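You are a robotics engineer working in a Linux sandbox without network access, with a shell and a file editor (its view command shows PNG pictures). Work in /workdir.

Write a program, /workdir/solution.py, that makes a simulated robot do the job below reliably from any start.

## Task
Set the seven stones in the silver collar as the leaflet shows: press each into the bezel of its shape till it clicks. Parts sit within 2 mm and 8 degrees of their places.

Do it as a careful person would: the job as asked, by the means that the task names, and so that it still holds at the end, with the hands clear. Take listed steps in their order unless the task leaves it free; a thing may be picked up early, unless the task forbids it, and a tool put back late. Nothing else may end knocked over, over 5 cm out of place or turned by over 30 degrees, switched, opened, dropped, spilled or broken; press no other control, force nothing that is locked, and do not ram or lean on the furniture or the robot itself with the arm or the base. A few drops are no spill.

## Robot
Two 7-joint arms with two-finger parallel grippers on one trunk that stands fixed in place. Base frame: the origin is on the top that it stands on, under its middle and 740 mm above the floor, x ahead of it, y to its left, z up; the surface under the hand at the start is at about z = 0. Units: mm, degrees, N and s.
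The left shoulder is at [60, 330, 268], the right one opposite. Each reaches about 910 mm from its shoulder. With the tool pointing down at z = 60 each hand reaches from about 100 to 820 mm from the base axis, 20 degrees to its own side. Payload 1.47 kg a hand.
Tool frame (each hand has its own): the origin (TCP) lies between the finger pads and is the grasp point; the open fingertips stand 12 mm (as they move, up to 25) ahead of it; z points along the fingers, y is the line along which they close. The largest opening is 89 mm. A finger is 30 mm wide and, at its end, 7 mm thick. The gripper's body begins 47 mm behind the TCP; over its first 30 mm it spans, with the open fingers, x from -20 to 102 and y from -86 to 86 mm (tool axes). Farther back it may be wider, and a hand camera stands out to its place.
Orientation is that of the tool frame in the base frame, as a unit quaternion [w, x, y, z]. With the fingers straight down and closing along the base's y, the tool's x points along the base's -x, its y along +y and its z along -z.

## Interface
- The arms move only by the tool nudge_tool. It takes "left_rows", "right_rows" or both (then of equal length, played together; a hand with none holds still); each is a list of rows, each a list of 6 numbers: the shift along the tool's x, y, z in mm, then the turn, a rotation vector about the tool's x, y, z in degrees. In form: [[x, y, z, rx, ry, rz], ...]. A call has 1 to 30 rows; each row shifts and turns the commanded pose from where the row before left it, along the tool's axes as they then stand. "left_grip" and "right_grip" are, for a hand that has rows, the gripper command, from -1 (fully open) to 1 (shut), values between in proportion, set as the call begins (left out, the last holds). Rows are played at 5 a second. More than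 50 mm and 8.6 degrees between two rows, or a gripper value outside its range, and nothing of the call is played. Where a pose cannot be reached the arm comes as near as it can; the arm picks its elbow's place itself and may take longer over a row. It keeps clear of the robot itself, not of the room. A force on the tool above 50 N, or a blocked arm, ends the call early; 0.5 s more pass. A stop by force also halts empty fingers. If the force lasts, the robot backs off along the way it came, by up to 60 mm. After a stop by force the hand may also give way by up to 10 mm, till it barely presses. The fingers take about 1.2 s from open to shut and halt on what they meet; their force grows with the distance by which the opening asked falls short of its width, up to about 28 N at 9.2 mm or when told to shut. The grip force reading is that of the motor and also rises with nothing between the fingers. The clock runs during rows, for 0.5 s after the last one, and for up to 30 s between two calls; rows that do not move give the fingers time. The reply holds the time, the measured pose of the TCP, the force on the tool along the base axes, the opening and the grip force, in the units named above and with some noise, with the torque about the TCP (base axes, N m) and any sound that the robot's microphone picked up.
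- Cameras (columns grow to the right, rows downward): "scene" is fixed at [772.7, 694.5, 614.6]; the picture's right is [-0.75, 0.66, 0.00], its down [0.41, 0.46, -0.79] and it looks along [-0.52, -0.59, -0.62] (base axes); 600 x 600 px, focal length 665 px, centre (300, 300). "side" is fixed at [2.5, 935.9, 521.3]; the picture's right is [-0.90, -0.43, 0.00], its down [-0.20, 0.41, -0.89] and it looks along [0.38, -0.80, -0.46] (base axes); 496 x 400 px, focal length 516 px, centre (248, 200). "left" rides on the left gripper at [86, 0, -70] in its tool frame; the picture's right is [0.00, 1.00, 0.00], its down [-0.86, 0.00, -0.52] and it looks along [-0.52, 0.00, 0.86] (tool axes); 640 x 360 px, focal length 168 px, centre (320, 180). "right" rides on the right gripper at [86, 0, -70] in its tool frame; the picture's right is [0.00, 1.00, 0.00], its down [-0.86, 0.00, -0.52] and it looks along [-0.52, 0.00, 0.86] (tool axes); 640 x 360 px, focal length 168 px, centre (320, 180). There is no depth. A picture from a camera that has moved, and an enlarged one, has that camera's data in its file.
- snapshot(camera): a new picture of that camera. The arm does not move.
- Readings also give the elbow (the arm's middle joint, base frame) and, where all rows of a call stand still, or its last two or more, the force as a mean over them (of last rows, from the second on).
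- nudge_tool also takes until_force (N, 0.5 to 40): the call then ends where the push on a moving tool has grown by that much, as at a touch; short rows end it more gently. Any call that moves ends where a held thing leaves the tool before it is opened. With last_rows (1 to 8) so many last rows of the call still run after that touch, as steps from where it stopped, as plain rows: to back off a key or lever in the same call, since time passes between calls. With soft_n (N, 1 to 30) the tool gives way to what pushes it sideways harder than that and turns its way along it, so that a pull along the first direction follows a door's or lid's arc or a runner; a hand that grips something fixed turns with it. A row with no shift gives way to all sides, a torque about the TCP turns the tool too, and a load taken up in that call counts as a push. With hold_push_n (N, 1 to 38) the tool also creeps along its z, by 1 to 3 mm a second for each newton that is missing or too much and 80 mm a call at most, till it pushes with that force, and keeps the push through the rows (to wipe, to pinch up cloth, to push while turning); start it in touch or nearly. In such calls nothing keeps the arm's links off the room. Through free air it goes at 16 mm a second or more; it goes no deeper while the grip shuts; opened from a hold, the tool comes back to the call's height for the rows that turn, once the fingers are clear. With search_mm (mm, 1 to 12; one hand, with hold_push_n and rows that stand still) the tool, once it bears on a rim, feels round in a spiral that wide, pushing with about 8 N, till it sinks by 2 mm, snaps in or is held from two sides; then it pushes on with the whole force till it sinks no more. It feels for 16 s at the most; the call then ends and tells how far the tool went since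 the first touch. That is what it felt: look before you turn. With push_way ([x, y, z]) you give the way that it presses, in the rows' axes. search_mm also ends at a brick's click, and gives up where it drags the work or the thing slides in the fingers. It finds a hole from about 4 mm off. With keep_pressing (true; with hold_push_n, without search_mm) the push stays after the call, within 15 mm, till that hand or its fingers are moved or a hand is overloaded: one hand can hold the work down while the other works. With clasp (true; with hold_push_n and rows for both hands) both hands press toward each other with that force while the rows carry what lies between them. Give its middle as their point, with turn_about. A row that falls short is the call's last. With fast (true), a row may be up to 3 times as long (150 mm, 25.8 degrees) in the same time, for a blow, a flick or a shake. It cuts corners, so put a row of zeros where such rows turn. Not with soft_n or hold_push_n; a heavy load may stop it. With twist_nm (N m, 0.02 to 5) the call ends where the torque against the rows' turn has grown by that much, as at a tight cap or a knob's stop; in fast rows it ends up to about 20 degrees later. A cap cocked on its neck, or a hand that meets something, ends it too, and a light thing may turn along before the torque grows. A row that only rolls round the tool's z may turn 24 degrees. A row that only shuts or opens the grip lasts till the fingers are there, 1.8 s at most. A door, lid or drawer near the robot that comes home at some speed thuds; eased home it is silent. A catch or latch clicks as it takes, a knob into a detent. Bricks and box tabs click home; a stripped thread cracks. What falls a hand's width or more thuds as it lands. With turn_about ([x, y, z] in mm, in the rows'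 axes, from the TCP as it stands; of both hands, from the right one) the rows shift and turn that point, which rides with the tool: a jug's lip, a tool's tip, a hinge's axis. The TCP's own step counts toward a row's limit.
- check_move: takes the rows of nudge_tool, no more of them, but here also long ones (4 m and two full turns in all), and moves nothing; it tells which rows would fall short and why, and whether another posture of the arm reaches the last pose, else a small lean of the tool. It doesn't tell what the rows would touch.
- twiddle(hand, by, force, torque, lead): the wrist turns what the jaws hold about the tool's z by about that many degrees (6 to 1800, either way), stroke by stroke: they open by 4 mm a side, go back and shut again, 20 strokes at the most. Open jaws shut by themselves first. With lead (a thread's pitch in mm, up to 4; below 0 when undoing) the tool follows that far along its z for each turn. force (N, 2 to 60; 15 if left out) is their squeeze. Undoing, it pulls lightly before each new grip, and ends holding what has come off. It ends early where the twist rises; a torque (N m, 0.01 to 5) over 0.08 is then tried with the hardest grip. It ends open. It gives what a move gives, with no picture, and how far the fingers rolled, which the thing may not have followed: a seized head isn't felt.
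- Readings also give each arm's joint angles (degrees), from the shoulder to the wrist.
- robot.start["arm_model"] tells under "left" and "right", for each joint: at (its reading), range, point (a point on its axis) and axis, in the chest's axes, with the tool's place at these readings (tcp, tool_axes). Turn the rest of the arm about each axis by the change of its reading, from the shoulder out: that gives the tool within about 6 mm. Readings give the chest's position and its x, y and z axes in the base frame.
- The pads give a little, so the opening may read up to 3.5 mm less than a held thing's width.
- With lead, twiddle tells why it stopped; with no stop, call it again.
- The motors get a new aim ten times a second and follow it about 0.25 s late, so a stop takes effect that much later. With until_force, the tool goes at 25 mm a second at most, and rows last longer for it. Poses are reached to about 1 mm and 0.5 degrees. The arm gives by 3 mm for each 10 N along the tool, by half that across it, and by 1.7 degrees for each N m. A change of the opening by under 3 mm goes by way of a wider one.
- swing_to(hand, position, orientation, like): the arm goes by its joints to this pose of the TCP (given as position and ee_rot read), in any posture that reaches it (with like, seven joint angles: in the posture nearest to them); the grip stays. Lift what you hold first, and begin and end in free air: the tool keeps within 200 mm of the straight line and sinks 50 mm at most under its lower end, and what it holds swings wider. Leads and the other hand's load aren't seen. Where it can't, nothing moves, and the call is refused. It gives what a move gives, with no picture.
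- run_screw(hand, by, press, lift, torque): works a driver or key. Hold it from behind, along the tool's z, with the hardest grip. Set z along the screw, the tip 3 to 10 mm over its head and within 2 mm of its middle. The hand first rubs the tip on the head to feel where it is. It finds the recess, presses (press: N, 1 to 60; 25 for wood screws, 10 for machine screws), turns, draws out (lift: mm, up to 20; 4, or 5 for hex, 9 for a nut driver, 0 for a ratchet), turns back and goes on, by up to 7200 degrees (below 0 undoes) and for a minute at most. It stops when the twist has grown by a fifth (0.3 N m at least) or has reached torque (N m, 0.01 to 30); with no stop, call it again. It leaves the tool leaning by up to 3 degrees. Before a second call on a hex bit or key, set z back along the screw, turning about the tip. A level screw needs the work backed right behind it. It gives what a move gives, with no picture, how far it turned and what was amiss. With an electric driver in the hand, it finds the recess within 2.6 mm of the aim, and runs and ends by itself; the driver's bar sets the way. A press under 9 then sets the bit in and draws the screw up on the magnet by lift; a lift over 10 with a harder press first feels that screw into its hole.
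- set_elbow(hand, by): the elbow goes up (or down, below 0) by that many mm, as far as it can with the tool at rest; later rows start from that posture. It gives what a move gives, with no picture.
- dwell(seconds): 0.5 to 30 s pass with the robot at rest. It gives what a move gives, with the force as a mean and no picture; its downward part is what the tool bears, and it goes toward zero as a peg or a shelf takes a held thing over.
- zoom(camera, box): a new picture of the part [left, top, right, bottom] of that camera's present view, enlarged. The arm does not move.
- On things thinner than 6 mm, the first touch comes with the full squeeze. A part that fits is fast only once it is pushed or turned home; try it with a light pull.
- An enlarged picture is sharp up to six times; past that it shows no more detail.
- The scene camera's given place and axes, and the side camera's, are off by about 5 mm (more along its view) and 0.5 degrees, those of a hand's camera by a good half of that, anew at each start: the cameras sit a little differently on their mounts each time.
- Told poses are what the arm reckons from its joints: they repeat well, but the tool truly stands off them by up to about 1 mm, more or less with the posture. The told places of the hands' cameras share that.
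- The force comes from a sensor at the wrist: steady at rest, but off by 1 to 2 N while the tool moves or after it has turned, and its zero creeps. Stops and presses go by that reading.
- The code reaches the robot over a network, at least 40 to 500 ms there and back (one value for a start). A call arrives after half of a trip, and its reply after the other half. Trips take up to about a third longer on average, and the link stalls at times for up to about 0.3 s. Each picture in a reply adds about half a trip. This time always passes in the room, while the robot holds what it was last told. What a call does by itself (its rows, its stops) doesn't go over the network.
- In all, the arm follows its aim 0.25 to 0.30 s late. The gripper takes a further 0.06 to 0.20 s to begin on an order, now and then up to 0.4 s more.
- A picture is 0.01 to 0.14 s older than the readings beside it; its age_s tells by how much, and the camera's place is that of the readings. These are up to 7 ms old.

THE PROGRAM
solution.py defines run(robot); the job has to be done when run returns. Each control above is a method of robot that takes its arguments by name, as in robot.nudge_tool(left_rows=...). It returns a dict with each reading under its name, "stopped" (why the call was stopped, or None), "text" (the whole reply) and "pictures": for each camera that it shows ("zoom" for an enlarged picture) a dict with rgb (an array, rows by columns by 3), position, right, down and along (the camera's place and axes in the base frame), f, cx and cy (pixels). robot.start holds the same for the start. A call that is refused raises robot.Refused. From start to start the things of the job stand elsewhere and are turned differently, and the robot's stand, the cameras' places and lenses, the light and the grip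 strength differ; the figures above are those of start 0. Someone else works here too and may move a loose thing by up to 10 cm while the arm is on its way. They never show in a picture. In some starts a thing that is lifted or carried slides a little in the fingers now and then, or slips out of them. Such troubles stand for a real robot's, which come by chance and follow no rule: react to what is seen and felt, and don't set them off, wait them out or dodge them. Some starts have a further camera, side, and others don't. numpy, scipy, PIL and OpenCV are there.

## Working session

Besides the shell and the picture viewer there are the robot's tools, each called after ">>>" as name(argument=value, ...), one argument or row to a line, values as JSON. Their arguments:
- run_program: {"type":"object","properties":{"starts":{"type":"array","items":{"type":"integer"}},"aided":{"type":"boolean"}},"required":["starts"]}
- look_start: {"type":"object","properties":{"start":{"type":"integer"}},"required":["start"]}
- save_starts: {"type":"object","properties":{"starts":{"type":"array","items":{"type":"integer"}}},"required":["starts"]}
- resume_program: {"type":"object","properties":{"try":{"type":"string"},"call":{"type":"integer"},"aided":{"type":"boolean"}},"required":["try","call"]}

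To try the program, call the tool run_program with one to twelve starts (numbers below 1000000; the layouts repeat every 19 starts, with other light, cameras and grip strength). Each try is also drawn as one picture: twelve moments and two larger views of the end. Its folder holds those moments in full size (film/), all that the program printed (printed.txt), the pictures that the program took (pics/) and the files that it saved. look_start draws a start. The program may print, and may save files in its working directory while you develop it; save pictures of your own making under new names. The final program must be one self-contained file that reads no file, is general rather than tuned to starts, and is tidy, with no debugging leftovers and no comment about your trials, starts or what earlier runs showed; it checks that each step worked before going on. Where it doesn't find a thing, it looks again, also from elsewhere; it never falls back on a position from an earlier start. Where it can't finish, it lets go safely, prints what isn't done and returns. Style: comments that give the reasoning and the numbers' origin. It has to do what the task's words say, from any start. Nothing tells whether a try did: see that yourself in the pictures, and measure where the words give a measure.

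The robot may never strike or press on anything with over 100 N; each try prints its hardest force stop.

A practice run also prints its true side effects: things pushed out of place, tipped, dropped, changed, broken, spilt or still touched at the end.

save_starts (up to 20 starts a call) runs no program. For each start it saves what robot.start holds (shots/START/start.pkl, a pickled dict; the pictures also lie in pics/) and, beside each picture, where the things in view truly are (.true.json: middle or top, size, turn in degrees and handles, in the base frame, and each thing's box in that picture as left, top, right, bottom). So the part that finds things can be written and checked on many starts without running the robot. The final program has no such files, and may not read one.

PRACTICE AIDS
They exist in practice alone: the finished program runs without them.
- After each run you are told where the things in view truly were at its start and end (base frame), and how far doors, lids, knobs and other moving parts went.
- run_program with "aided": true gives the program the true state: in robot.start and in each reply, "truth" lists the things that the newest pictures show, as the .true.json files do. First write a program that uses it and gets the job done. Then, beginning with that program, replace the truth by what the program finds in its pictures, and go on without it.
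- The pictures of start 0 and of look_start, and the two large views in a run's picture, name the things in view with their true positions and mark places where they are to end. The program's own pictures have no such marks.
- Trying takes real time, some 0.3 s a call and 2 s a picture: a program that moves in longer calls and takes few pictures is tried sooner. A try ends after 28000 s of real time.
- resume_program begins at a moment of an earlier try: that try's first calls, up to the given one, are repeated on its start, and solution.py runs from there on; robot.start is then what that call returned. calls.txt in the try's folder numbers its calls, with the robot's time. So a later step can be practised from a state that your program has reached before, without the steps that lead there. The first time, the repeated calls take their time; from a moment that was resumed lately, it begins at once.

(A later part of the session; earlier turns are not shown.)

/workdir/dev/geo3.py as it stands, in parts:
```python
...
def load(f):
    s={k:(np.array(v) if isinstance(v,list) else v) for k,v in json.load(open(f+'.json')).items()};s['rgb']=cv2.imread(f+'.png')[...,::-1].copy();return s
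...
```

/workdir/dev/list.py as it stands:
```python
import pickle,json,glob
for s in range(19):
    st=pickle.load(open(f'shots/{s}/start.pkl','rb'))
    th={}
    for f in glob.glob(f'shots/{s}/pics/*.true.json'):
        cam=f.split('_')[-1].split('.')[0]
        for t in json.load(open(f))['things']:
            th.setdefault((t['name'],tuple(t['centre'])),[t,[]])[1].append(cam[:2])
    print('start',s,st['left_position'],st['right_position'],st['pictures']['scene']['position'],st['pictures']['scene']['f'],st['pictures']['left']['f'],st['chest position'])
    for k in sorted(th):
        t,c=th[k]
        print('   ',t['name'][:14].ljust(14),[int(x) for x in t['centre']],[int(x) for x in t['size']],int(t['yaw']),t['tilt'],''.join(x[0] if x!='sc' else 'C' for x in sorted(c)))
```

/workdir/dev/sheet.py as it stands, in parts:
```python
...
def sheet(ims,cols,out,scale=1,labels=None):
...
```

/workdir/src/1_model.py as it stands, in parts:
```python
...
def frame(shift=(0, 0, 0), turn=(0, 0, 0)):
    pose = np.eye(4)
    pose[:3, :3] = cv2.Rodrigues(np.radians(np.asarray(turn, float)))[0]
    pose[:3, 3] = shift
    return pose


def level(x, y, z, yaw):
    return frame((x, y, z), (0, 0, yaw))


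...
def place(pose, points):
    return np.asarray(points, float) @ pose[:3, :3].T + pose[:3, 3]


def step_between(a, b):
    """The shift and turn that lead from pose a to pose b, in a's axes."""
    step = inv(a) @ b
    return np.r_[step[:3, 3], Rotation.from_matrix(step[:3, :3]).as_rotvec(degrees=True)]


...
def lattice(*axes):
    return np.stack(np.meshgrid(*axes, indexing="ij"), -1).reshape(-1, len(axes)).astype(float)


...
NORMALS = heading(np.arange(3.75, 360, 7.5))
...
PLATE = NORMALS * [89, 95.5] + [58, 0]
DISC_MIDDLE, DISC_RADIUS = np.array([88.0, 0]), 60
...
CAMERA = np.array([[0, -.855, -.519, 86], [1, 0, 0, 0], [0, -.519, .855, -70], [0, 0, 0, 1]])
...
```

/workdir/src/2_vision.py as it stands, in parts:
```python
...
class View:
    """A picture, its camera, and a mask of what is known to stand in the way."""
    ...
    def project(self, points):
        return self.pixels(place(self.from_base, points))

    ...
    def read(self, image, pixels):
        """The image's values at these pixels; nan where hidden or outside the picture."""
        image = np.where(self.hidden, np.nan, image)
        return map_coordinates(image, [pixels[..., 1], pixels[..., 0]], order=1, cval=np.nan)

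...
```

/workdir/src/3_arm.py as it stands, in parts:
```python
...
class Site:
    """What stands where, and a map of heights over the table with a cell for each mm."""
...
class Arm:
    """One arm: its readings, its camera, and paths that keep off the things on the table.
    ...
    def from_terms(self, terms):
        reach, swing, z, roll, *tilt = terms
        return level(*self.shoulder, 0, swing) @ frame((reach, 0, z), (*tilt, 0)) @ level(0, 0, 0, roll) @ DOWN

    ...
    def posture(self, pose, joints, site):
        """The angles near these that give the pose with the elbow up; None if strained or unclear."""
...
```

View /workdir/start0/pics/000_scene.png

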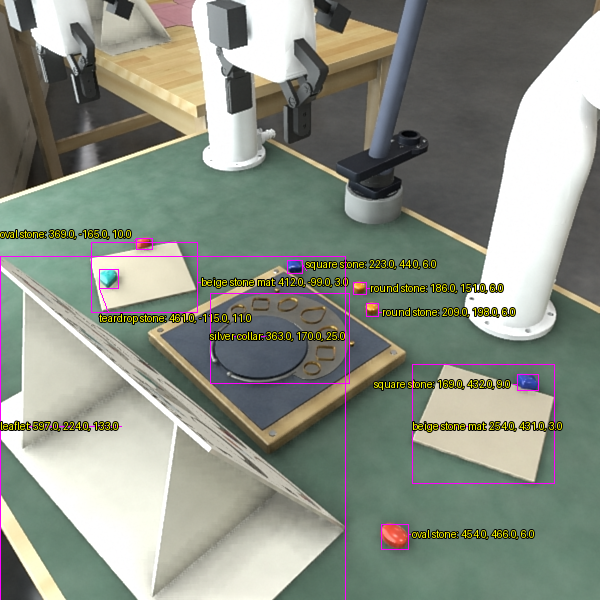

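```bash
cd /workdir && for r in 003 004 005; do echo == $r; ls runs/${r}_start0; ls runs/${r}_start0/pics | wc -l; done; cat runs/004_start0/solution.py | head -150
```

```text
== 003
calls.txt
film
film.png
log.txt
pics
printed.txt
shots_left.pkl
shots_right.pkl
solution.py
90
== 004
calls.txt
film
film.png
log.txt
pics
printed.txt
shots_left.pkl
solution.py
50
== 005
calls.txt
film
film.png
log.txt
pics
printed.txt
solution.py
16
import numpy as np, pickle, time
from scipy.spatial.transform import Rotation as Rot
LOG=open('log.txt','w')
def log(*a): print(*a,file=LOG,flush=True)
np.set_printoptions(precision=2,suppress=True,linewidth=200)
def pose(r,h):
    q=r[h+'_ee_rot']; return np.array(r[h+'_position'],float),Rot.from_quat([q[1],q[2],q[3],q[0]]).as_matrix()
def down(psi,lean=0): return Rot.from_euler('z',psi,degrees=True).as_matrix()@np.diag([1.,-1,-1])@Rot.from_euler('y',lean,degrees=True).as_matrix()
CAM=np.array([86,0,-69.2])
class H:
    def __init__(s,robot,h):
        s.robot=robot;s.h=h;s.r=robot.start;s.p,s.R=pose(s.r,h);s.shots=[]
    def nudge(s,rows,grip=None,**k):
        if grip is not None:k[s.h+'_grip']=float(grip)
        s.r=s.robot.nudge_tool(**{s.h+'_rows':[[float(x) for x in r] for r in rows]},**k)
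        return s.r
    def sync(s): s.p,s.R=pose(s.r,s.h)
    def show(s,tag=''):
        p,R=pose(s.r,s.h);r=s.r
        extra={k:v for k,v in r.items() if not(k.startswith('left_') or k.startswith('right_') or k in('text','truth','pictures','time','chest position','chest axes') or 'allow' in k) and v is not None}
        log(tag,r['time'],p,'err',p-s.p,np.degrees(Rot.from_matrix(R@s.R.T).as_rotvec()),'F',r[s.h+'_ft_force'],'w',r[s.h+'_grip_width'],r[s.h+'_grasp_force'],extra)
    def go(s,p1,R1=None,step=40,still=0,**k):
        p1=np.array(p1,float);p,R=s.p,s.R
        if R1 is None:R1=R
        rv=Rot.from_matrix(R.T@R1).as_rotvec()
        n=int(max(1,np.ceil(np.linalg.norm(p1-p)/step),np.ceil(np.degrees(np.linalg.norm(rv))/8)))
        rows=[list((R@Rot.from_rotvec(rv*i/n).as_matrix()).T@(p1-p)/n)+list(np.degrees(rv)/n) for i in range(n)]+[[0]*6]*still
        s.nudge(rows,**k);s.p,s.R=p1,R1;s.show('go')
        return s.r
    def zoom(s,P,k,tag):
        p,R=pose(s.r,s.h);c=R.T@(np.array(P)-p)-CAM
        z=c@[-.52,0,.854];u=320+168.5*c[1]/z;v=180+168.5*(c@[-.854,0,-.52])/z
        w,hh=320/k,180/k;u=np.clip(u,w,640-w);v=np.clip(v,hh,360-hh)
        r=s.robot.zoom(camera=s.h,box=[float(u-w),float(v-hh),float(u+w),float(v+hh)])
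        d=dict(r['pictures']['zoom']);d.update(tag=tag,p=p,R=R,w=s.r[s.h+'_grip_width'],truth=r.get('truth'),q=s.r[s.h+'_joint angles']);s.shots.append(d)
    def save(s): pickle.dump(s.shots,open(f'shots_{s.h}.pkl','wb'))
def g(w): return 1-2*w/88.9
def run(robot):
    L=H(robot,'left')
    def exact(h,p,R):
        p=np.array(p,float);h.go(p,R,still=1)
        for _ in range(2):
            q,Q=pose(h.r,h.h);h.go(h.p+p-q,R,still=1)
    def pick(P,psi,w,tip):
        L.go([P[0],P[1],90],down(psi),grip=g(w+14));exact(L,[P[0],P[1],25+tip],down(psi));L.zoom(L.p+L.R@[0,0,25],5,'pre')
        L.nudge([[0]*6],grip=1);L.show('shut');L.go(L.p+[0,0,45]);L.zoom(L.p+L.R@[0,0,25],5,'held')
    def place(P,psi,w,tip,mode):
        L.go([P[0],P[1],75],down(psi));exact(L,[P[0],P[1],27.5+25+tip+2],down(psi));L.zoom(L.p+L.R@[0,0,25],5,'over')
        if mode=='steps':
            for i in range(13):
                L.go(L.p+[0,0,-1],still=1)
                if abs(L.r['left_ft_force'][2])>22:break
        elif mode=='search':
            L.nudge([[0]*6]*5,hold_push_n=20,search_mm=3);L.show('search');L.sync()
        else:
            L.nudge([[0]*6]*8,hold_push_n=20);L.show('push');L.sync()
        L.zoom(L.p+L.R@[0,0,25],5,'in')
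        L.go(L.p+[0,0,9],step=1,until_force=5 if abs(L.r['left_ft_force'][2])<3 else 30);L.sync()
        L.nudge([[0]*6],grip=g(w+6));L.show('open');L.go(L.p+[0,0,30]);L.zoom([P[0],P[1],30],5,'after');log()
    pick([209.3,198],330,18,5);place([370,246.2],376,18,5,'steps')
    pick([223.3,43.6],328,21,5);place([338.2,103],315,21,5,'push')
    L.go([400,400,100],down(373));pick([454.4,465.8],463,20,5);L.go([380,300,80],down(400));place([310.3+1.2,210.8+.8],360,20,5,'steps')
    pick([186.4,151],300,18,5);place([370+1.5,93.7+1],344,18,5,'search')
    L.go([380,170,130],down(270));L.zoom([330,170,25],2.5,'end')
    L.save()
```

```bash
cd /workdir && python3 dev/list.py | tail -n +150 | cut -c1-70; cat dev/sheet.py dev/mont.py
```

```text
    oval stone     [394, -246, 10] [20, 28, 13] 111 24 lrCs
    round stone    [246, 338, 11] [18, 18, 13] -152 0 lrCs
    round stone    [422, 276, 6] [18, 18, 13] -121 0 lrCs
    silver collar  [363, 70, 25] [191, 185, 7] -90 0 lrCs
    square stone   [203, 43, 6] [27, 27, 13] 24 0 lrCs
    square stone   [236, 412, 6] [27, 27, 13] -84 0 lrCs
    teardrop stone [444, -158, 6] [27, 37, 13] 164 0 lrCs
start 13 [432.5, 164.5, 279.9] [427.9, -177.5, 285.1] [427.4 816.2 636
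    beige stone ma [337, 240, 3] [140, 140, 5] -97 0 lrCs
    beige stone ma [356, -254, 3] [140, 140, 5] -82 0 lrCs
    green stock tu [681, 420, 35] [56, 56, 70] -90 0 lrCs
    leaflet        [612, 40, 133] [420, 193, 265] -87 0 lrCs
    oval stone     [332, -334, 10] [20, 28, 13] -43 22 lrCs
    oval stone     [379, 354, 6] [20, 28, 13] -107 0 lrCs
    round stone    [392, 277, 11] [18, 18, 13] -70 0 lrCs
    round stone    [449, 345, 6] [18, 18, 13] -81 0 lrCs
    silver collar  [363, 20, 25] [191, 185, 7] -90 0 lrCs
    square stone   [302, 394, 6] [27, 27, 13] 110 0 lrCs
    square stone   [562, -252, 6] [27, 27, 13] 58 0 lrCs
    teardrop stone [192, 61, 6] [27, 37, 13] 94 0 lrCs
start 14 [390.9, -22.9, 360.7] [68.6, -730.4, 320.9] [-203.2  247.5  9
    beige stone ma [156, 116, 3] [140, 140, 5] -76 0 lrCs
    leaflet        [580, -68, 133] [420, 193, 265] -92 0 lrCs
    oval stone     [200, 190, 11] [20, 28, 13] -163 0 lrCs
    oval stone     [230, -366, 10] [20, 28, 13] 179 25 lrCs
    round stone    [124, 106, 11] [18, 18, 13] 132 0 lrCs
    round stone    [316, 210, 6] [18, 18, 13] 131 0 lrCs
    silver collar  [313, -80, 25] [191, 185, 7] -90 0 lrCs
    square stone   [125, 188, 10] [27, 27, 13] 175 16 lrCs
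    square stone   [277, -376, 11] [27, 27, 13] -103 0 lrCs
    teardrop stone [290, -275, 11] [27, 37, 13] 88 0 lrCs
start 15 [455.0, 84.8, 275.5] [354.0, -298.0, 331.0] [ -66.2 -535.9  7
    beige stone ma [214, -259, 3] [140, 140, 5] -106 0 lrCs
    beige stone ma [363, 231, 3] [140, 140, 5] -109 0 lrCs
    green stock tu [681, 370, 35] [56, 56, 70] -90 0 lrCs
    leaflet        [623, -9, 133] [420, 193, 265] -92 0 lrCs
    oval stone     [208, -61, 6] [20, 28, 13] -11 0 lrCs
    oval stone     [216, 213, 6] [20, 28, 13] 86 0 lrCs
    round stone    [206, 173, 6] [18, 18, 13] -97 0 lrCs
    round stone    [424, 236, 11] [18, 18, 13] -165 0 lrCs
    silver collar  [363, -30, 25] [191, 185, 7] -90 0 lrCs
    square stone   [287, -277, 10] [27, 27, 13] 57 18 lrCs
    square stone   [482, 202, 6] [27, 27, 13] 115 0 lrCs
    teardrop stone [405, -235, 6] [27, 37, 13] 45 0 lrCs
start 16 [430.5, 169.8, 285.9] [413.5, -208.2, 303.6] [ 34.  804.1 641
    beige stone ma [310, -157, 3] [140, 140, 5] -82 0 lrCs
    beige stone ma [344, 328, 3] [140, 140, 5] -89 0 lrCs
    leaflet        [607, 62, 133] [420, 193, 265] -96 0 lrCs
    oval stone     [381, 344, 11] [20, 28, 13] -74 0 lrCs
    oval stone     [445, -181, 6] [20, 28, 13] -166 0 lrCs
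    round stone    [161, 272, 6] [18, 18, 13] 65 0 lrCs
    round stone    [338, 396, 11] [18, 18, 13] -8 0 lrCs
    silver collar  [363, 70, 25] [191, 185, 7] -90 0 lrCs
    square stone   [295, -221, 11] [27, 27, 13] 56 0 lrCs
    square stone   [500, 342, 6] [27, 27, 13] -94 0 lrCs
    teardrop stone [315, -80, 10] [27, 37, 13] -156 13 lrCs
start 17 [358.7, 157.0, 362.2] [429.5, -172.0, 296.9] [1587.   665.3  
    beige stone ma [291, -44, 3] [140, 140, 5] -170 0 lrCs
    leaflet        [614, -243, 133] [420, 193, 265] -175 0 lrCs
    oval stone     [346, 204, 6] [20, 28, 13] -16 0 lrCs
    oval stone     [729, -83, 6] [20, 28, 13] 177 0 lrCs
    round stone    [727, 168, 6] [18, 18, 13] 173 0 lrCs
    round stone    [800, -13, 11] [18, 18, 13] -88 0 lrCs
    silver collar  [520, -13, 25] [191, 185, 7] 180 0 lrCs
    square stone   [227, -122, 9] [27, 27, 13] 57 21 lrCs
    square stone   [467, 131, 6] [27, 27, 13] -64 0 lrCs
    teardrop stone [190, 146, 6] [27, 37, 13] -20 0 lrCs
start 18 [463.0, 18.9, 363.9] [484.7, -411.7, 317.8] [ 332.  -837.3  6
    beige stone ma [305, -243, 3] [140, 140, 5] -102 0 lrCs
    beige stone ma [357, 180, 3] [140, 140, 5] -93 0 lrCs
    leaflet        [603, -128, 133] [420, 193, 265] -97 0 lrCs
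    oval stone     [208, 284, 6] [20, 28, 13] 6 0 lrCs
    oval stone     [334, -385, 6] [20, 28, 13] 69 0 lrCs
    round stone    [122, 214, 6] [18, 18, 13] -146 0 lrCs
    round stone    [350, 184, 11] [18, 18, 13] 124 0 lrCs
    silver collar  [363, -30, 25] [191, 185, 7] -90 0 lrCs
    square stone   [368, -182, 11] [27, 27, 13] -177 26 lrCs
    square stone   [417, 240, 11] [27, 27, 13] -39 0 lrCs
    teardrop stone [438, -283, 6] [27, 37, 13] 110 0 lrCs
import numpy as np,cv2
def sheet(ims,cols,out,scale=1,labels=None):
    h=max(i.shape[0] for i in ims);w=max(i.shape[1] for i in ims)
    W=np.zeros((h*((len(ims)+cols-1)//cols),w*cols,3),np.uint8)
    for k,m in enumerate(ims):
        if m.ndim==2:m=np.dstack([m]*3)
        m=np.ascontiguousarray(m).copy()
        cv2.putText(m,str(labels[k]) if labels else str(k),(3,14),0,.5,(255,255,0),1)
        W[(k//cols)*h:(k//cols)*h+m.shape[0],(k%cols)*w:(k%cols)*w+m.shape[1]]=m
    if scale!=1:W=cv2.resize(W,None,fx=scale,fy=scale,interpolation=cv2.INTER_AREA)
    cv2.imwrite(out,W[...,::-1])
import sys
from PIL import Image, ImageDraw
# mont.py out cols scale files...
out,cols,sc=sys.argv[1],int(sys.argv[2]),float(sys.argv[3])
fs=sys.argv[4:]
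ims=[Image.open(f).convert('RGB') for f in fs]
ims=[m.resize((int(m.width*sc),int(m.height*sc)),Image.LANCZOS) for m in ims]
w=max(m.width for m in ims);h=max(m.height for m in ims)
W=Image.new('RGB',(w*cols,h*((len(ims)+cols-1)//cols)))
for i,m in enumerate(ims):
    ImageDraw.Draw(m).text((2,2),'/'.join(fs[i].split('/')[-3::2]),fill=(255,255,0))
    W.paste(m,((i%cols)*w,(i//cols)*h))
W.save(out)
```

```bash
cd /workdir && python3 -c "
import pickle,sys
sys.path.insert(0,'dev')
from sheet import sheet
S=pickle.load(open('runs/004_start0/shots_left.pkl','rb'))
sheet([s['rgb'] for s in S[:15]],3,'dev/a.png',.75,[s['tag'] for s in S[:15]])
"; cat runs/004_start0/log.txt | cut -c1-200 | tail -32; cat runs/005_start0/log.txt | cut -c1-260 | tail -40
```

```text
go 101.4 [311.3 211.5  57.5] err [ 0.9 -0.   0.4] [-0.11  0.34  0.11] F [0.1, 0.1, -0.1] w 20.2 27.4 {}
go 102.7 [311.3 211.3  56.6] err [ 0.9 -0.2  0.5] [-0.11  0.34  0.11] F [-0.1, -0.4, -0.4] w 20.2 27.9 {}
go 104.0 [311.2 211.4  55.7] err [ 0.8 -0.1  0.6] [-0.11  0.34  0.11] F [-0.3, -0.6, 0.2] w 20.2 28.0 {}
go 105.5 [311.1 211.2  54.9] err [ 0.7 -0.3  0.8] [-0.11  0.34  0.11] F [-0.1, -0.4, 2.1] w 20.2 27.5 {}
go 106.9 [310.8 211.5  53.8] err [ 0.4 -0.   0.7] [0.11 0.34 0.11] F [-0.7, 0.5, 2.5] w 20.2 27.9 {'heard': 'snap'}
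go 108.2 [310.8 211.5  53.8] err [ 0.4 -0.   1.7] [0.11 0.34 0.11] F [-1.0, 0.1, 3.8] w 20.2 27.7 {}
go 109.6 [310.8 211.5  53.8] err [ 0.4 -0.   2.7] [0.11 0.34 0.11] F [-2.2, 1.2, 6.7] w 20.2 27.8 {}
go 110.9 [310.8 211.5  53.8] err [ 0.4 -0.   3.7] [0.11 0.34 0.  ] F [-2.7, 1.6, 9.6] w 20.2 27.6 {}
go 112.2 [310.9 211.5  53.8] err [ 0.5 -0.   4.7] [0.11 0.34 0.  ] F [-3.7, 2.8, 13.4] w 20.2 27.7 {}
go 113.6 [310.9 211.5  53.8] err [ 0.5 -0.   5.7] [0.11 0.34 0.  ] F [-5.0, 3.5, 16.5] w 20.2 27.9 {}
go 114.9 [311.1 211.5  53.3] err [ 0.7 -0.   6.2] [0.   0.34 0.11] F [-5.7, 4.5, 19.6] w 20.2 27.8 {}
go 116.3 [311.  211.4  53.4] err [ 0.6 -0.1  7.3] [0.11 0.46 0.11] F [-6.9, 5.2, 23.1] w 20.2 27.9 {}
go 119.6 [311.  211.7  55.6] err [0.6 0.2 0.5] [-0.11  0.34  0.11] F [-0.3, 0.1, 0.0] w 20.2 27.9 {'heard': 'pop'}
open 121.5 [311.1 211.6  55.6] err [ 0.1 -0.1  0. ] [0. 0. 0.] F [-0.1, -0.1, -0.2] w 25.6 0.0 {}
go 122.7 [311.  211.4  85.8] err [ 0.  -0.3  0.2] [-0.11 -0.23  0.  ] F [-0.1, 0.2, 0.2] w 25.6 0.1 {}

go 125.9 [186.2 151.5  88.8] err [-0.2  0.5 -1.2] [ 0.13 -0.47 -0.26] F [-0.3, 0.0, -0.2] w 31.7 0.1 {}
go 127.4 [186.  151.3  29.1] err [-0.4  0.3 -0.9] [ 0.18 -0.37 -0.1 ] F [-0.3, 0.4, 0.1] w 31.7 0.1 {}
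go 128.9 [187.1 150.3  30.3] err [ 0.3 -0.4 -0.6] [ 0.18 -0.37 -0.1 ] F [-0.2, 0.0, -0.1] w 31.7 0.0 {}
go 130.3 [186.  151.3  29.9] err [-0.1 -0.1 -0.7] [ 0.18 -0.37 -0.1 ] F [0.1, -0.1, -0.2] w 31.7 0.0 {}
shut 132.7 [186.  151.4  29.8] err [-0.1  0.  -0.8] [ 0.18 -0.37 -0.1 ] F [-0.1, -0.2, 0.0] w 18.0 27.8 {}
go 134.0 [185.2 151.4  74.8] err [-0.9  0.  -0.8] [ 0.18 -0.37 -0.1 ] F [0.1, 0.1, 0.0] w 18.0 27.5 {}
go 136.9 [371.5  93.9  75.1] err [ 0.  -0.8  0.1] [ 0.05 -0.47  0.02] F [-0.4, 0.2, 0.0] w 18.0 28.1 {}
go 138.4 [371.4  94.9  59.3] err [-0.1  0.2 -0.2] [ 0.05 -0.47  0.02] F [-0.1, 0.0, 0.0] w 18.0 27.9 {}
go 139.7 [371.5  94.8  59.5] err [-0.1  0.3 -0.2] [ 0.05 -0.47  0.02] F [-0.2, 0.1, 0.0] w 18.0 27.9 {}
go 141.1 [371.5  94.8  59.5] err [-0.1  0.4 -0.2] [ 0.05 -0.47  0.02] F [-0.2, 0.1, 0.2] w 18.0 28.1 {}
search 144.3 [370.4  94.4  53.5] err [-1.2  0.  -6.2] [0.03 0.23 0.02] F [-1.2, 0.6, 1.1] w 18.0 28.2 {'stopped': 'stopped in row 5 (left hand): it sank and bears again, or is held from two sides; the
go 148.0 [370.9  93.9  62.6] err [ 0.5 -0.5  0.1] [-0.13 -0.1   0.  ] F [0.1, -0.1, -0.3] w 18.0 27.5 {'heard': 'pop'}
open 149.6 [370.8  93.9  62.5] err [-0.1  0.  -0.1] [0. 0. 0.] F [-0.2, 0.1, -0.2] w 23.8 0.1 {}
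go 150.7 [369.9  94.2  92.2] err [-1.   0.3 -0.4] [0. 0. 0.] F [0.0, 0.0, -0.2] w 23.8 0.0 {}

go 154.4 [380.1 169.7 129.6] err [ 0.1 -0.3 -0.4] [-0.24 -0.08 -0.08] F [0.4, 0.1, -0.1] w 23.8 0.1 {}
go 55.1 [217.1 330.1  72.7] err [47.1  0.1  2.7] [-0.11  0.34  0.  ] F [0.5, 0.0, -1.0] w 88.9 0.1 {'left hand out of reach, approached as far as the arm can': 'row 1 (row 1: joint 2, 4 at its end (1 is at the shoulder); short by 29.0 mm and 0.0 degrees)'}
    q [46.9, -115.8, -74.5, 181.3, -73.6, 115.6, 48.3] [-88.0, 562.1, 152.8]
go 56.3 [218.1 329.9  68.3] err [48.1 -0.1 38.3] [0.23 0.69 0.  ] F [0.6, -0.1, -1.0] w 88.9 0.1 {'left hand out of reach, approached as far as the arm can': 'row 1 (row 1: joint 2, 4 at its end (1 is at the shoulder); short by 36.0 mm and 0.0 degrees)'}
    q [47.5, -115.5, -76.5, 181.1, -75.5, 115.9, 48.9] [-85.0, 562.9, 153.0]
go 57.4 [218.9 330.2 107.7] err [48.9  0.2 37.7] [ 0.34  0.46 -0.11] F [0.3, 0.0, -1.1] w 88.9 0.1 {}
    q [55.0, -108.8, -58.9, 176.8, -59.6, 111.0, 52.1] [-67.1, 590.0, 199.0]
go 59.2 [348.8 299.5 106.3] err [48.8 -0.5 36.3] [ 0.11  0.92 -0.11] F [0.6, 0.1, -1.2] w 88.9 0.1 {}
    q [85.0, -86.6, -71.8, 154.3, -71.4, 95.3, 60.6] [84.0, 625.0, 302.2]
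go 61.0 [379.1 169.2 116.3] err [49.1 -0.8 36.3] [0.34 0.69 0.  ] F [0.2, -0.2, -1.0] w 88.9 0.1 {}
    q [115.3, -77.2, -75.5, 141.8, -70.1, 89.1, 78.4] [227.1, 564.0, 346.1]
go 64.5 [434.  169.5 114.9] err [49.  -0.5 34.9] [ 0.    0.8  -0.11] F [0.3, -0.2, -1.2] w 20.2 0.0 {}
go 65.7 [433.4 169.9  93.4] err [48.4 -0.1 35.4] [ 0.11  0.69 -0.11] F [0.3, -0.2, -1.1] w 20.2 0.1 {}
touch 68.2 [433.  169.8  76.9] err [48.  -0.2 18.9] [ 0.    0.57 -0.11] F [0.6, -0.1, -0.8] w 20.2 0.0 {}
go 69.4 [433.  169.3 117. ] err [ 0.  -0.5  0.1] [0. 0. 0.] F [0.1, 0.0, -1.1] w 20.2 0.0 {}
go 72.8 [439.8 249.6  79.7] err [-0.2 -0.4 -0.3] [-0.08  0.08 -0.08] F [0.4, -0.1, -0.6] w 20.2 0.0 {}
go 73.9 [440.  249.6  51.4] err [ 0.  -0.4 -0.6] [ 0.08  0.24 -0.  ] F [0.2, -0.5, -0.6] w 20.2 0.0 {}
touch 76.5 [440.3 249.7  47.3] err [ 0.3 -0.3 -4.7] [-0.    0.16 -0.  ] F [-1.1, 0.7, 3.8] w 20.2 0.1 {}
go 77.6 [440.  249.8  86. ] err [-0.3  0.1 -1.3] [-0.16 -0.16  0.08] F [0.6, -0.2, -1.0] w 20.2 0.1 {}
go 81.1 [309.6 324.8  78.4] err [-0.4 -0.2 -1.6] [ 0.   -0.46  0.34] F [0.4, -0.2, -1.0] w 20.2 0.1 {}
go 82.5 [309.3 325.1  29.8] err [-0.7  0.1 -2.2] [0.11 0.   0.11] F [0.2, -0.4, -0.6] w 20.2 0.0 {}
touch 85.1 [309.6 325.1  25.4] err [-0.4  0.1 -6.6] [0.11 0.   0.11] F [-0.3, -0.2, 2.6] w 20.2 0.0 {}
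go 86.5 [308.6 324.5  63.8] err [-1.  -0.6 -1.6] [ 0.   -0.23  0.11] F [0.5, 0.0, -0.9] w 20.2 0.0 {}
go 89.6 [329.7 379.6 479.4] err [-0.3 -0.4 -0.6] [ 0.   -0.11  0.11] F [0.5, -0.4, -1.0] w 20.2 0.1 {}
    q [83.7, -55.8, -33.3, 98.3, -34.8, 127.0, 40.8] [65.0, 550.2, 469.1]
go 93.4 [ 329.8 -150.   199.9] err [-0.2  0.  -0.1] [ 0.05  0.25 -0.34] F [-0.2, 1.0, -1.8] w 88.9 0.0 {}
go 95.7 [300.1   0.   69.9] err [ 0.1  0.  -0.1] [ 0.02 -0.26 -0.25] F [-0.3, 0.9, -1.8] w 88.9 0.2 {}
    q [38.0, 4.7, 15.8, 141.3, -2.6, 34.2, -3.8] [110.1, -273.0, 555.9]
[115, 240] ['arm1:21', 'body1:37', 'body1:37', 'body1:69', 'body1:20']
[104, 192] ['ok', 'body2:16', 'body1:21', 'body1:27', 'body2:16']
[157, 329] ['body1:51', 'body1:48', 'body1:72', 'body1:87', 'body1:113']
[164, 344] ['body1:53', 'body1:51', 'body1:81', 'body1:69', 'body1:120']
[124, 106] ['ok', 'ok', 'ok', 'ok', 'ok']
[56, 173] ['ok', 'ok', 'body1:25', 'ok', 'ok']
[100, 0] ['ok', 'ok', 'body2:33', 'ok', 'body1:14']
[130, 0] ['ok', 'ok', 'ok', 'ok', 'ok']
{'joint 1 at its end (1 is at the shoulder)', 'the arm would meet the other arm', 'joint 2, 4 at its end (1 is at the shoulder)', "the arm would meet the robot's body", 'the arm is stretched'}
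go 116.2 [199.  257.4  70.6] err [ 35.  -86.6   0.6] [ 0.06 -0.1   0.  ] F [0.0, 1.1, -1.8] w 88.9 0.1 {'right hand out of reach, approached as far as the arm can': "row 8 (row 8: the arm would meet the robot's body; short by 20.0 mm and 0.0 degrees)"}
    q [62.6, 37.0, 17.3, 93.5, -13.4, 51.5, 25.0] [146.0, -130.9, 472.1]
go 121.5 [ 364.4 -288.2  150. ] err [ 34.4 -88.2   0. ] [0.23 0.   0.11] F [-0.1, 1.1, -2.4] w 88.9 0.1 {}
    q [20.2, -26.9, -12.5, 155.6, -7.0, 51.0, 13.2] [-17.9, -371.1, 552.1]
```

View /workdir/dev/a.png

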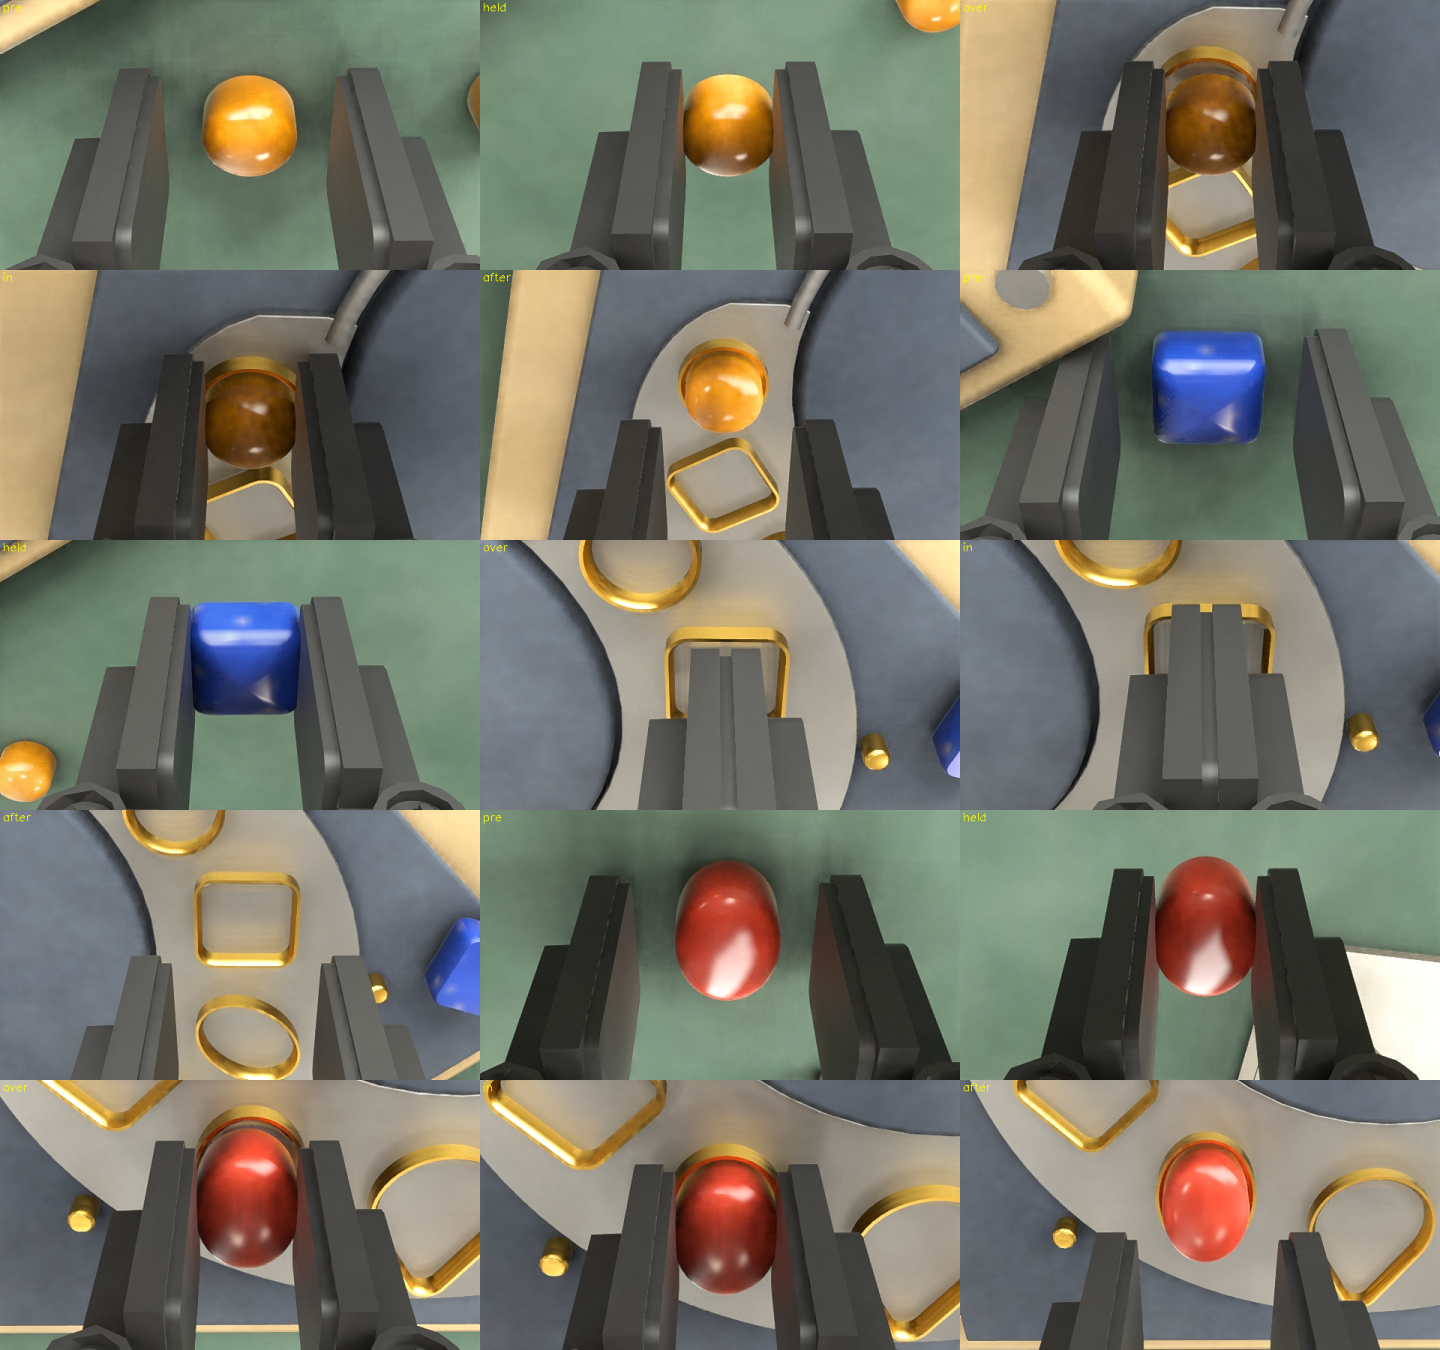

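```bash
cd /workdir && cat > dev/lib.py <<'EOF'
import pickle,sys,glob,numpy as np,cv2
sys.path.insert(0,'/workdir/dev')
from sheet import sheet
exec(''.join(open(f).read() for f in sorted(glob.glob('/workdir/src/[1-9]_*.py'))))
np.set_printoptions(precision=2,suppress=True,linewidth=200)
def load(run):
    d=glob.glob(f'/workdir/runs/{int(run):03d}_*')[0]
    rec,data=pickle.load(open(d+'/rec.pkl','rb'))
    return rec,data
def pic(rec,n,c='zoom'):
    p=dict(rec[n][2]['pictures'][c]);p['rgb']=cv2.imdecode(p['rgb'],1);return p
class Fake:
    def __init__(s,start): s.start=pickle.load(open(f'/workdir/shots/{start}/start.pkl','rb'))
EOF
cat > dev/t1.py <<'EOF'
from lib import *
rec,data=load(6)
mount=frame([-1.26,4.1,2.55],[.02,.09,.05]);collar=level(301.48,169.91,24,0)
ims=[]
for n in (9,12,15,18):
    p=pic(rec,n);v=View(p,0,mount)
    g=lattice(np.arange(-40,160,.25),np.arange(-110,110,.25),[2.5])
    px=v.project(place(collar,g)).reshape(800,880,2).astype(np.float32)
    im=cv2.remap(p['rgb'],px[...,0],px[...,1],1)
    def dr(o,c):cv2.polylines(im,[((o[:,:2]-[-40,-110])*4)[:,::-1].astype(np.int32)],True,c,1)
    dr(DISC_MIDDLE+60*NORMALS,(255,0,0));dr(DISC_MIDDLE+66*NORMALS,(255,0,0));dr(PLATE,(0,255,0))
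    for x in range(-40,160,20):dr(np.array([[x,-110],[x,-105]]),(255,255,255))
    ims.append(im)
sheet(ims[:2],2,'dev/a.png',.9)
a=Arm(Fake(0),'left');print(a.limits.T)
site=Site(collar,level(2000,0,0,0),[a.shoulder,-a.shoulder])
for z in (30,75):
  for lean in (0,15,30,45):
    out=[]
    for r in (95,120,150,180,200,220,240,260):
        j=np.array([0,-10,0,143,0,47,0.]);a.limits=np.array([[-999,999]]*7)
        j=a.posture(a.from_terms([(r+380)/2,0,z,0,0,lean/2]),j,site);j=a.posture(a.from_terms([r,0,z,0,0,lean]),j,site)
        out.append((r,None if j is None else (round(j[1]),round(j[3]))))
    print(z,lean,out)
EOF
cd /workdir && PYTHONPATH=dev python3 dev/t1.py
```

```text
Traceback (most recent call last):
  File "/workdir/dev/t1.py", line 1, in <module>
    from lib import *
  File "/workdir/dev/lib.py", line 1, in <module>
    import pickle,sys,glob,numpy as np,cv2
ModuleNotFoundError: No module named 'cv2'
```

View /workdir/dev/a.png

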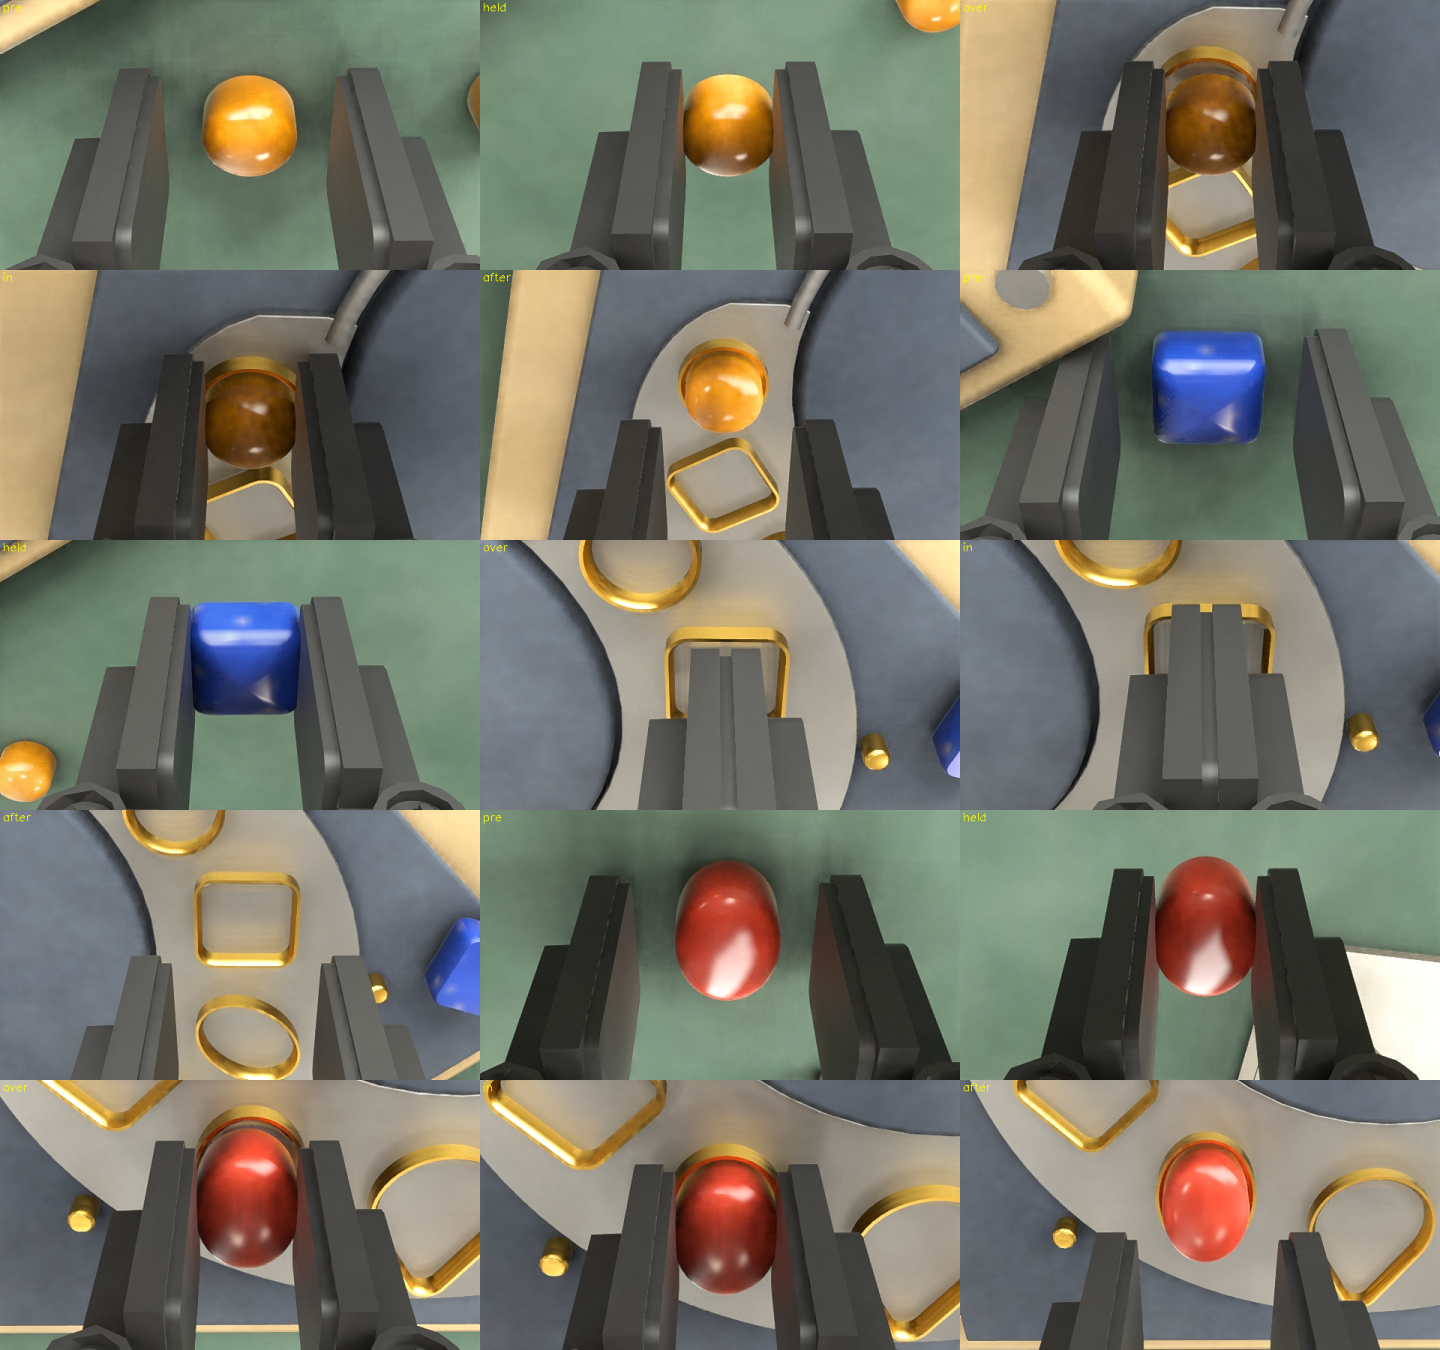

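```bash
cd /workdir && python3 dev/t1.py
```

```text
[[-175. -116. -175.   -3. -175.  -95. -175.]
 [ 175.  118.  175.  181.  175.  178.  175.]]
30 0 [(95, None), (120, None), (150, (-58, 194)), (180, (-38, 187)), (200, (-30, 183)), (220, (-23, 179)), (240, (-18, 175)), (260, (-13, 171))]
30 15 [(95, (-55, 191)), (120, (-40, 185)), (150, (-28, 180)), (180, (-20, 174)), (200, (-15, 170)), (220, (-11, 166)), (240, (-7, 162)), (260, (-4, 158))]
30 30 [(95, (-23, 177)), (120, (-16, 172)), (150, (-10, 167)), (180, (-5, 161)), (200, (-1, 157)), (220, (2, 153)), (240, (5, 149)), (260, (8, 145))]
30 45 [(95, (-3, 165)), (120, (1, 160)), (150, (6, 155)), (180, (10, 149)), (200, (12, 144)), (220, (15, 140)), (240, (18, 136)), (260, (20, 132))]
75 0 [(95, (-148, 199)), (120, (-108, 195)), (150, (-76, 190)), (180, (-55, 184)), (200, (-46, 181)), (220, (-38, 177)), (240, (-31, 174)), (260, (-26, 170))]
75 15 [(95, (-69, 186)), (120, (-55, 182)), (150, (-42, 177)), (180, (-32, 172)), (200, (-26, 168)), (220, (-21, 164)), (240, (-17, 161)), (260, (-13, 157))]
75 30 [(95, (-36, 175)), (120, (-28, 171)), (150, (-21, 165)), (180, (-14, 160)), (200, (-10, 156)), (220, (-6, 152)), (240, (-3, 148)), (260, (0, 144))]
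75 45 [(95, (-14, 165)), (120, (-9, 160)), (150, (-4, 154)), (180, (1, 148)), (200, (5, 144)), (220, (8, 140)), (240, (11, 136)), (260, (14, 131))]
```

View /workdir/dev/a.png

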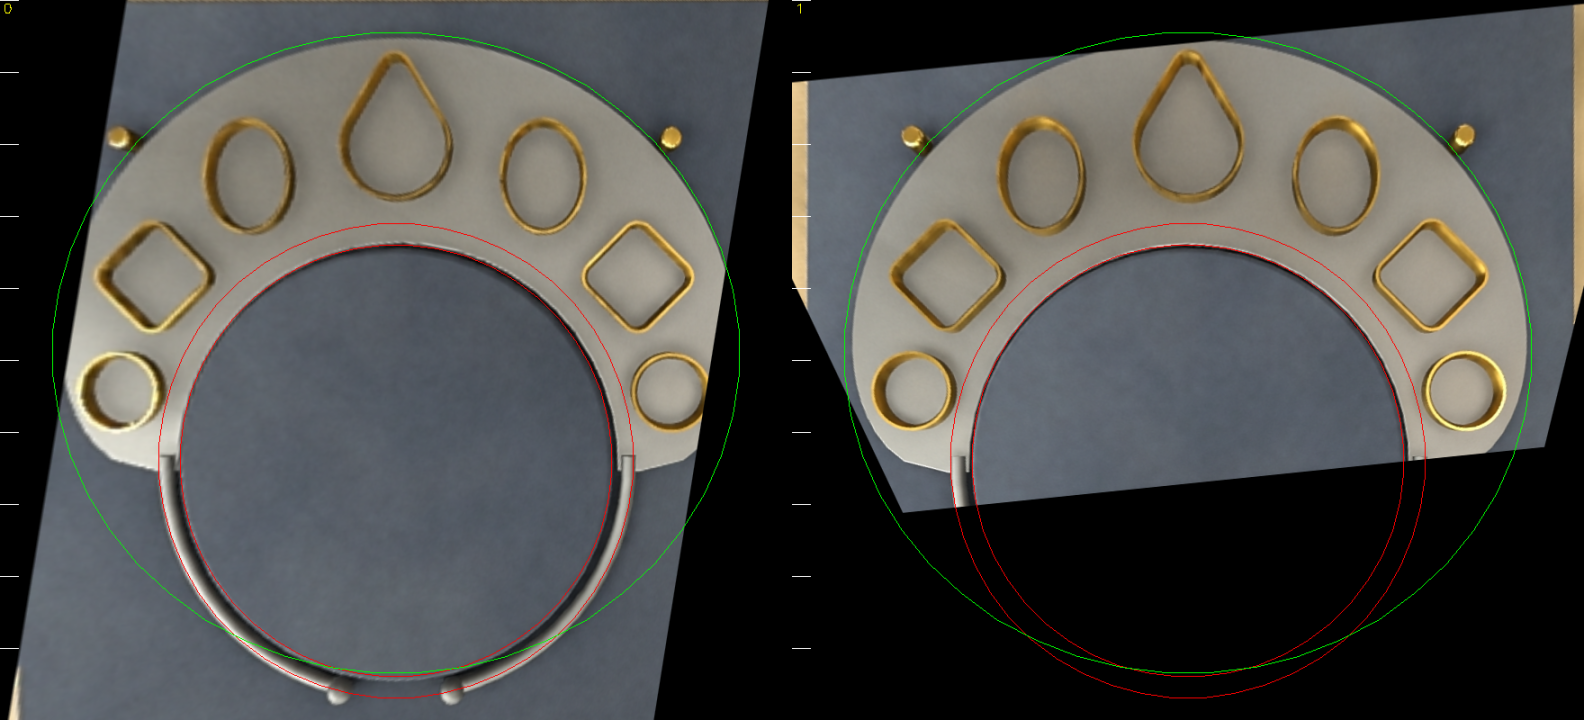

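```bash
cd /workdir && cat > dev/t1.py <<'EOF'
from lib import *
rec,data=load(6)
print([k[:30] for k in rec[9][2]]); print(rec[9][2]['text'][:600]); print(rec[7][2])
for n in (9,12,15,18,26,29):
    r=rec[n-1][2];w,x,y,z=r['left_ee_rot'];T=frame(r['left_position'],Rotation.from_quat([x,y,z,w]).as_rotvec(degrees=True))
    v=View(pic(rec,n));print(step_between(T@CAMERA,v.pose))
EOF
python3 dev/t1.py
```

```text
['stopped', 'text', '1.75 times; it has an f, cx an', 'truth', 'pictures']
1.75 times; it has an f, cx and cy of its own
{'stopped': None, 'text': 'every row is in reach', 'every row is in reach': '', 'truth': [{'name': 'teardrop stone', 'centre': [461.0, -115.0, 11.0], 'size': [27.0, 37.0, 13.0], 'yaw': 149.0, 'tilt': 0, 'foot_top_z': [5.0, 18.0]}, {'name': 'oval stone', 'centre': [454.0, 466.0, 6.0], 'size': [20.0, 28.0, 13.0], 'yaw': -167.0, 'tilt': 0, 'foot_top_z': [0.0, 13.0]}, {'name': 'oval stone', 'centre': [369.0, -165.0, 10.0], 'size': [20.0, 28.0, 13.0], 'yaw': 110.0, 'tilt': 19, 'foot_top_z': [-2.0, 21.0]}, {'name': 'square stone', 'centre': [169.0, 432.0, 9.0], 'size': [27.0, 27.0, 13.0], 'yaw': 1.0, 'tilt': 15, 'foot_top_z': [-1.0, 20.0]}, {'name': 'square stone', 'centre': [223.0, 44.0, 6.0], 'size': [27.0, 27.0, 13.0], 'yaw': -77.0, 'tilt': 0, 'foot_top_z': [0.0, 13.0]}, {'name': 'round stone', 'centre': [209.0, 198.0, 6.0], 'size': [18.0, 18.0, 13.0], 'yaw': -171.0, 'tilt': 0, 'foot_top_z': [0.0, 13.0]}, {'name': 'round stone', 'centre': [186.0, 151.0, 6.0], 'size': [18.0, 18.0, 13.0], 'yaw': 50.0, 'tilt': 0, 'foot_top_z': [0.0, 13.0]}, {'name': 'silver collar', 'centre': [363.0, 170.0, 25.0], 'size': [191.0, 185.0, 7.0], 'yaw': -90.0, 'tilt': 0, 'foot_top_z': [21.0, 28.0]}, {'name': 'leaflet', 'centre': [597.0, 224.0, 133.0], 'size': [420.0, 193.0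, 265.0], 'yaw': -86.0, 'tilt': 0, 'foot_top_z': [0.0, 265.0]}, {'name': 'beige stone mat', 'centre': [254.0, 431.0, 3.0], 'size': [140.0, 140.0, 5.0], 'yaw': -66.0, 'tilt': 0, 'foot_top_z': [0.0, 5.0]}], 'pictures': {}}
[ 0.41 -0.99  0.69  0.16  0.17 -0.03]
[ 0.2  -1.01  0.7   0.23 -0.03 -0.14]
[-0.1  -1.24  0.58  0.17 -0.15 -0.25]
[-0.17 -0.97  0.74 -0.06 -0.01 -0.23]
[ 0.76 -0.71  0.56  0.29  0.15  0.12]
[ 0.74 -0.96  0.89 -0.01  0.08 -0.02]
```

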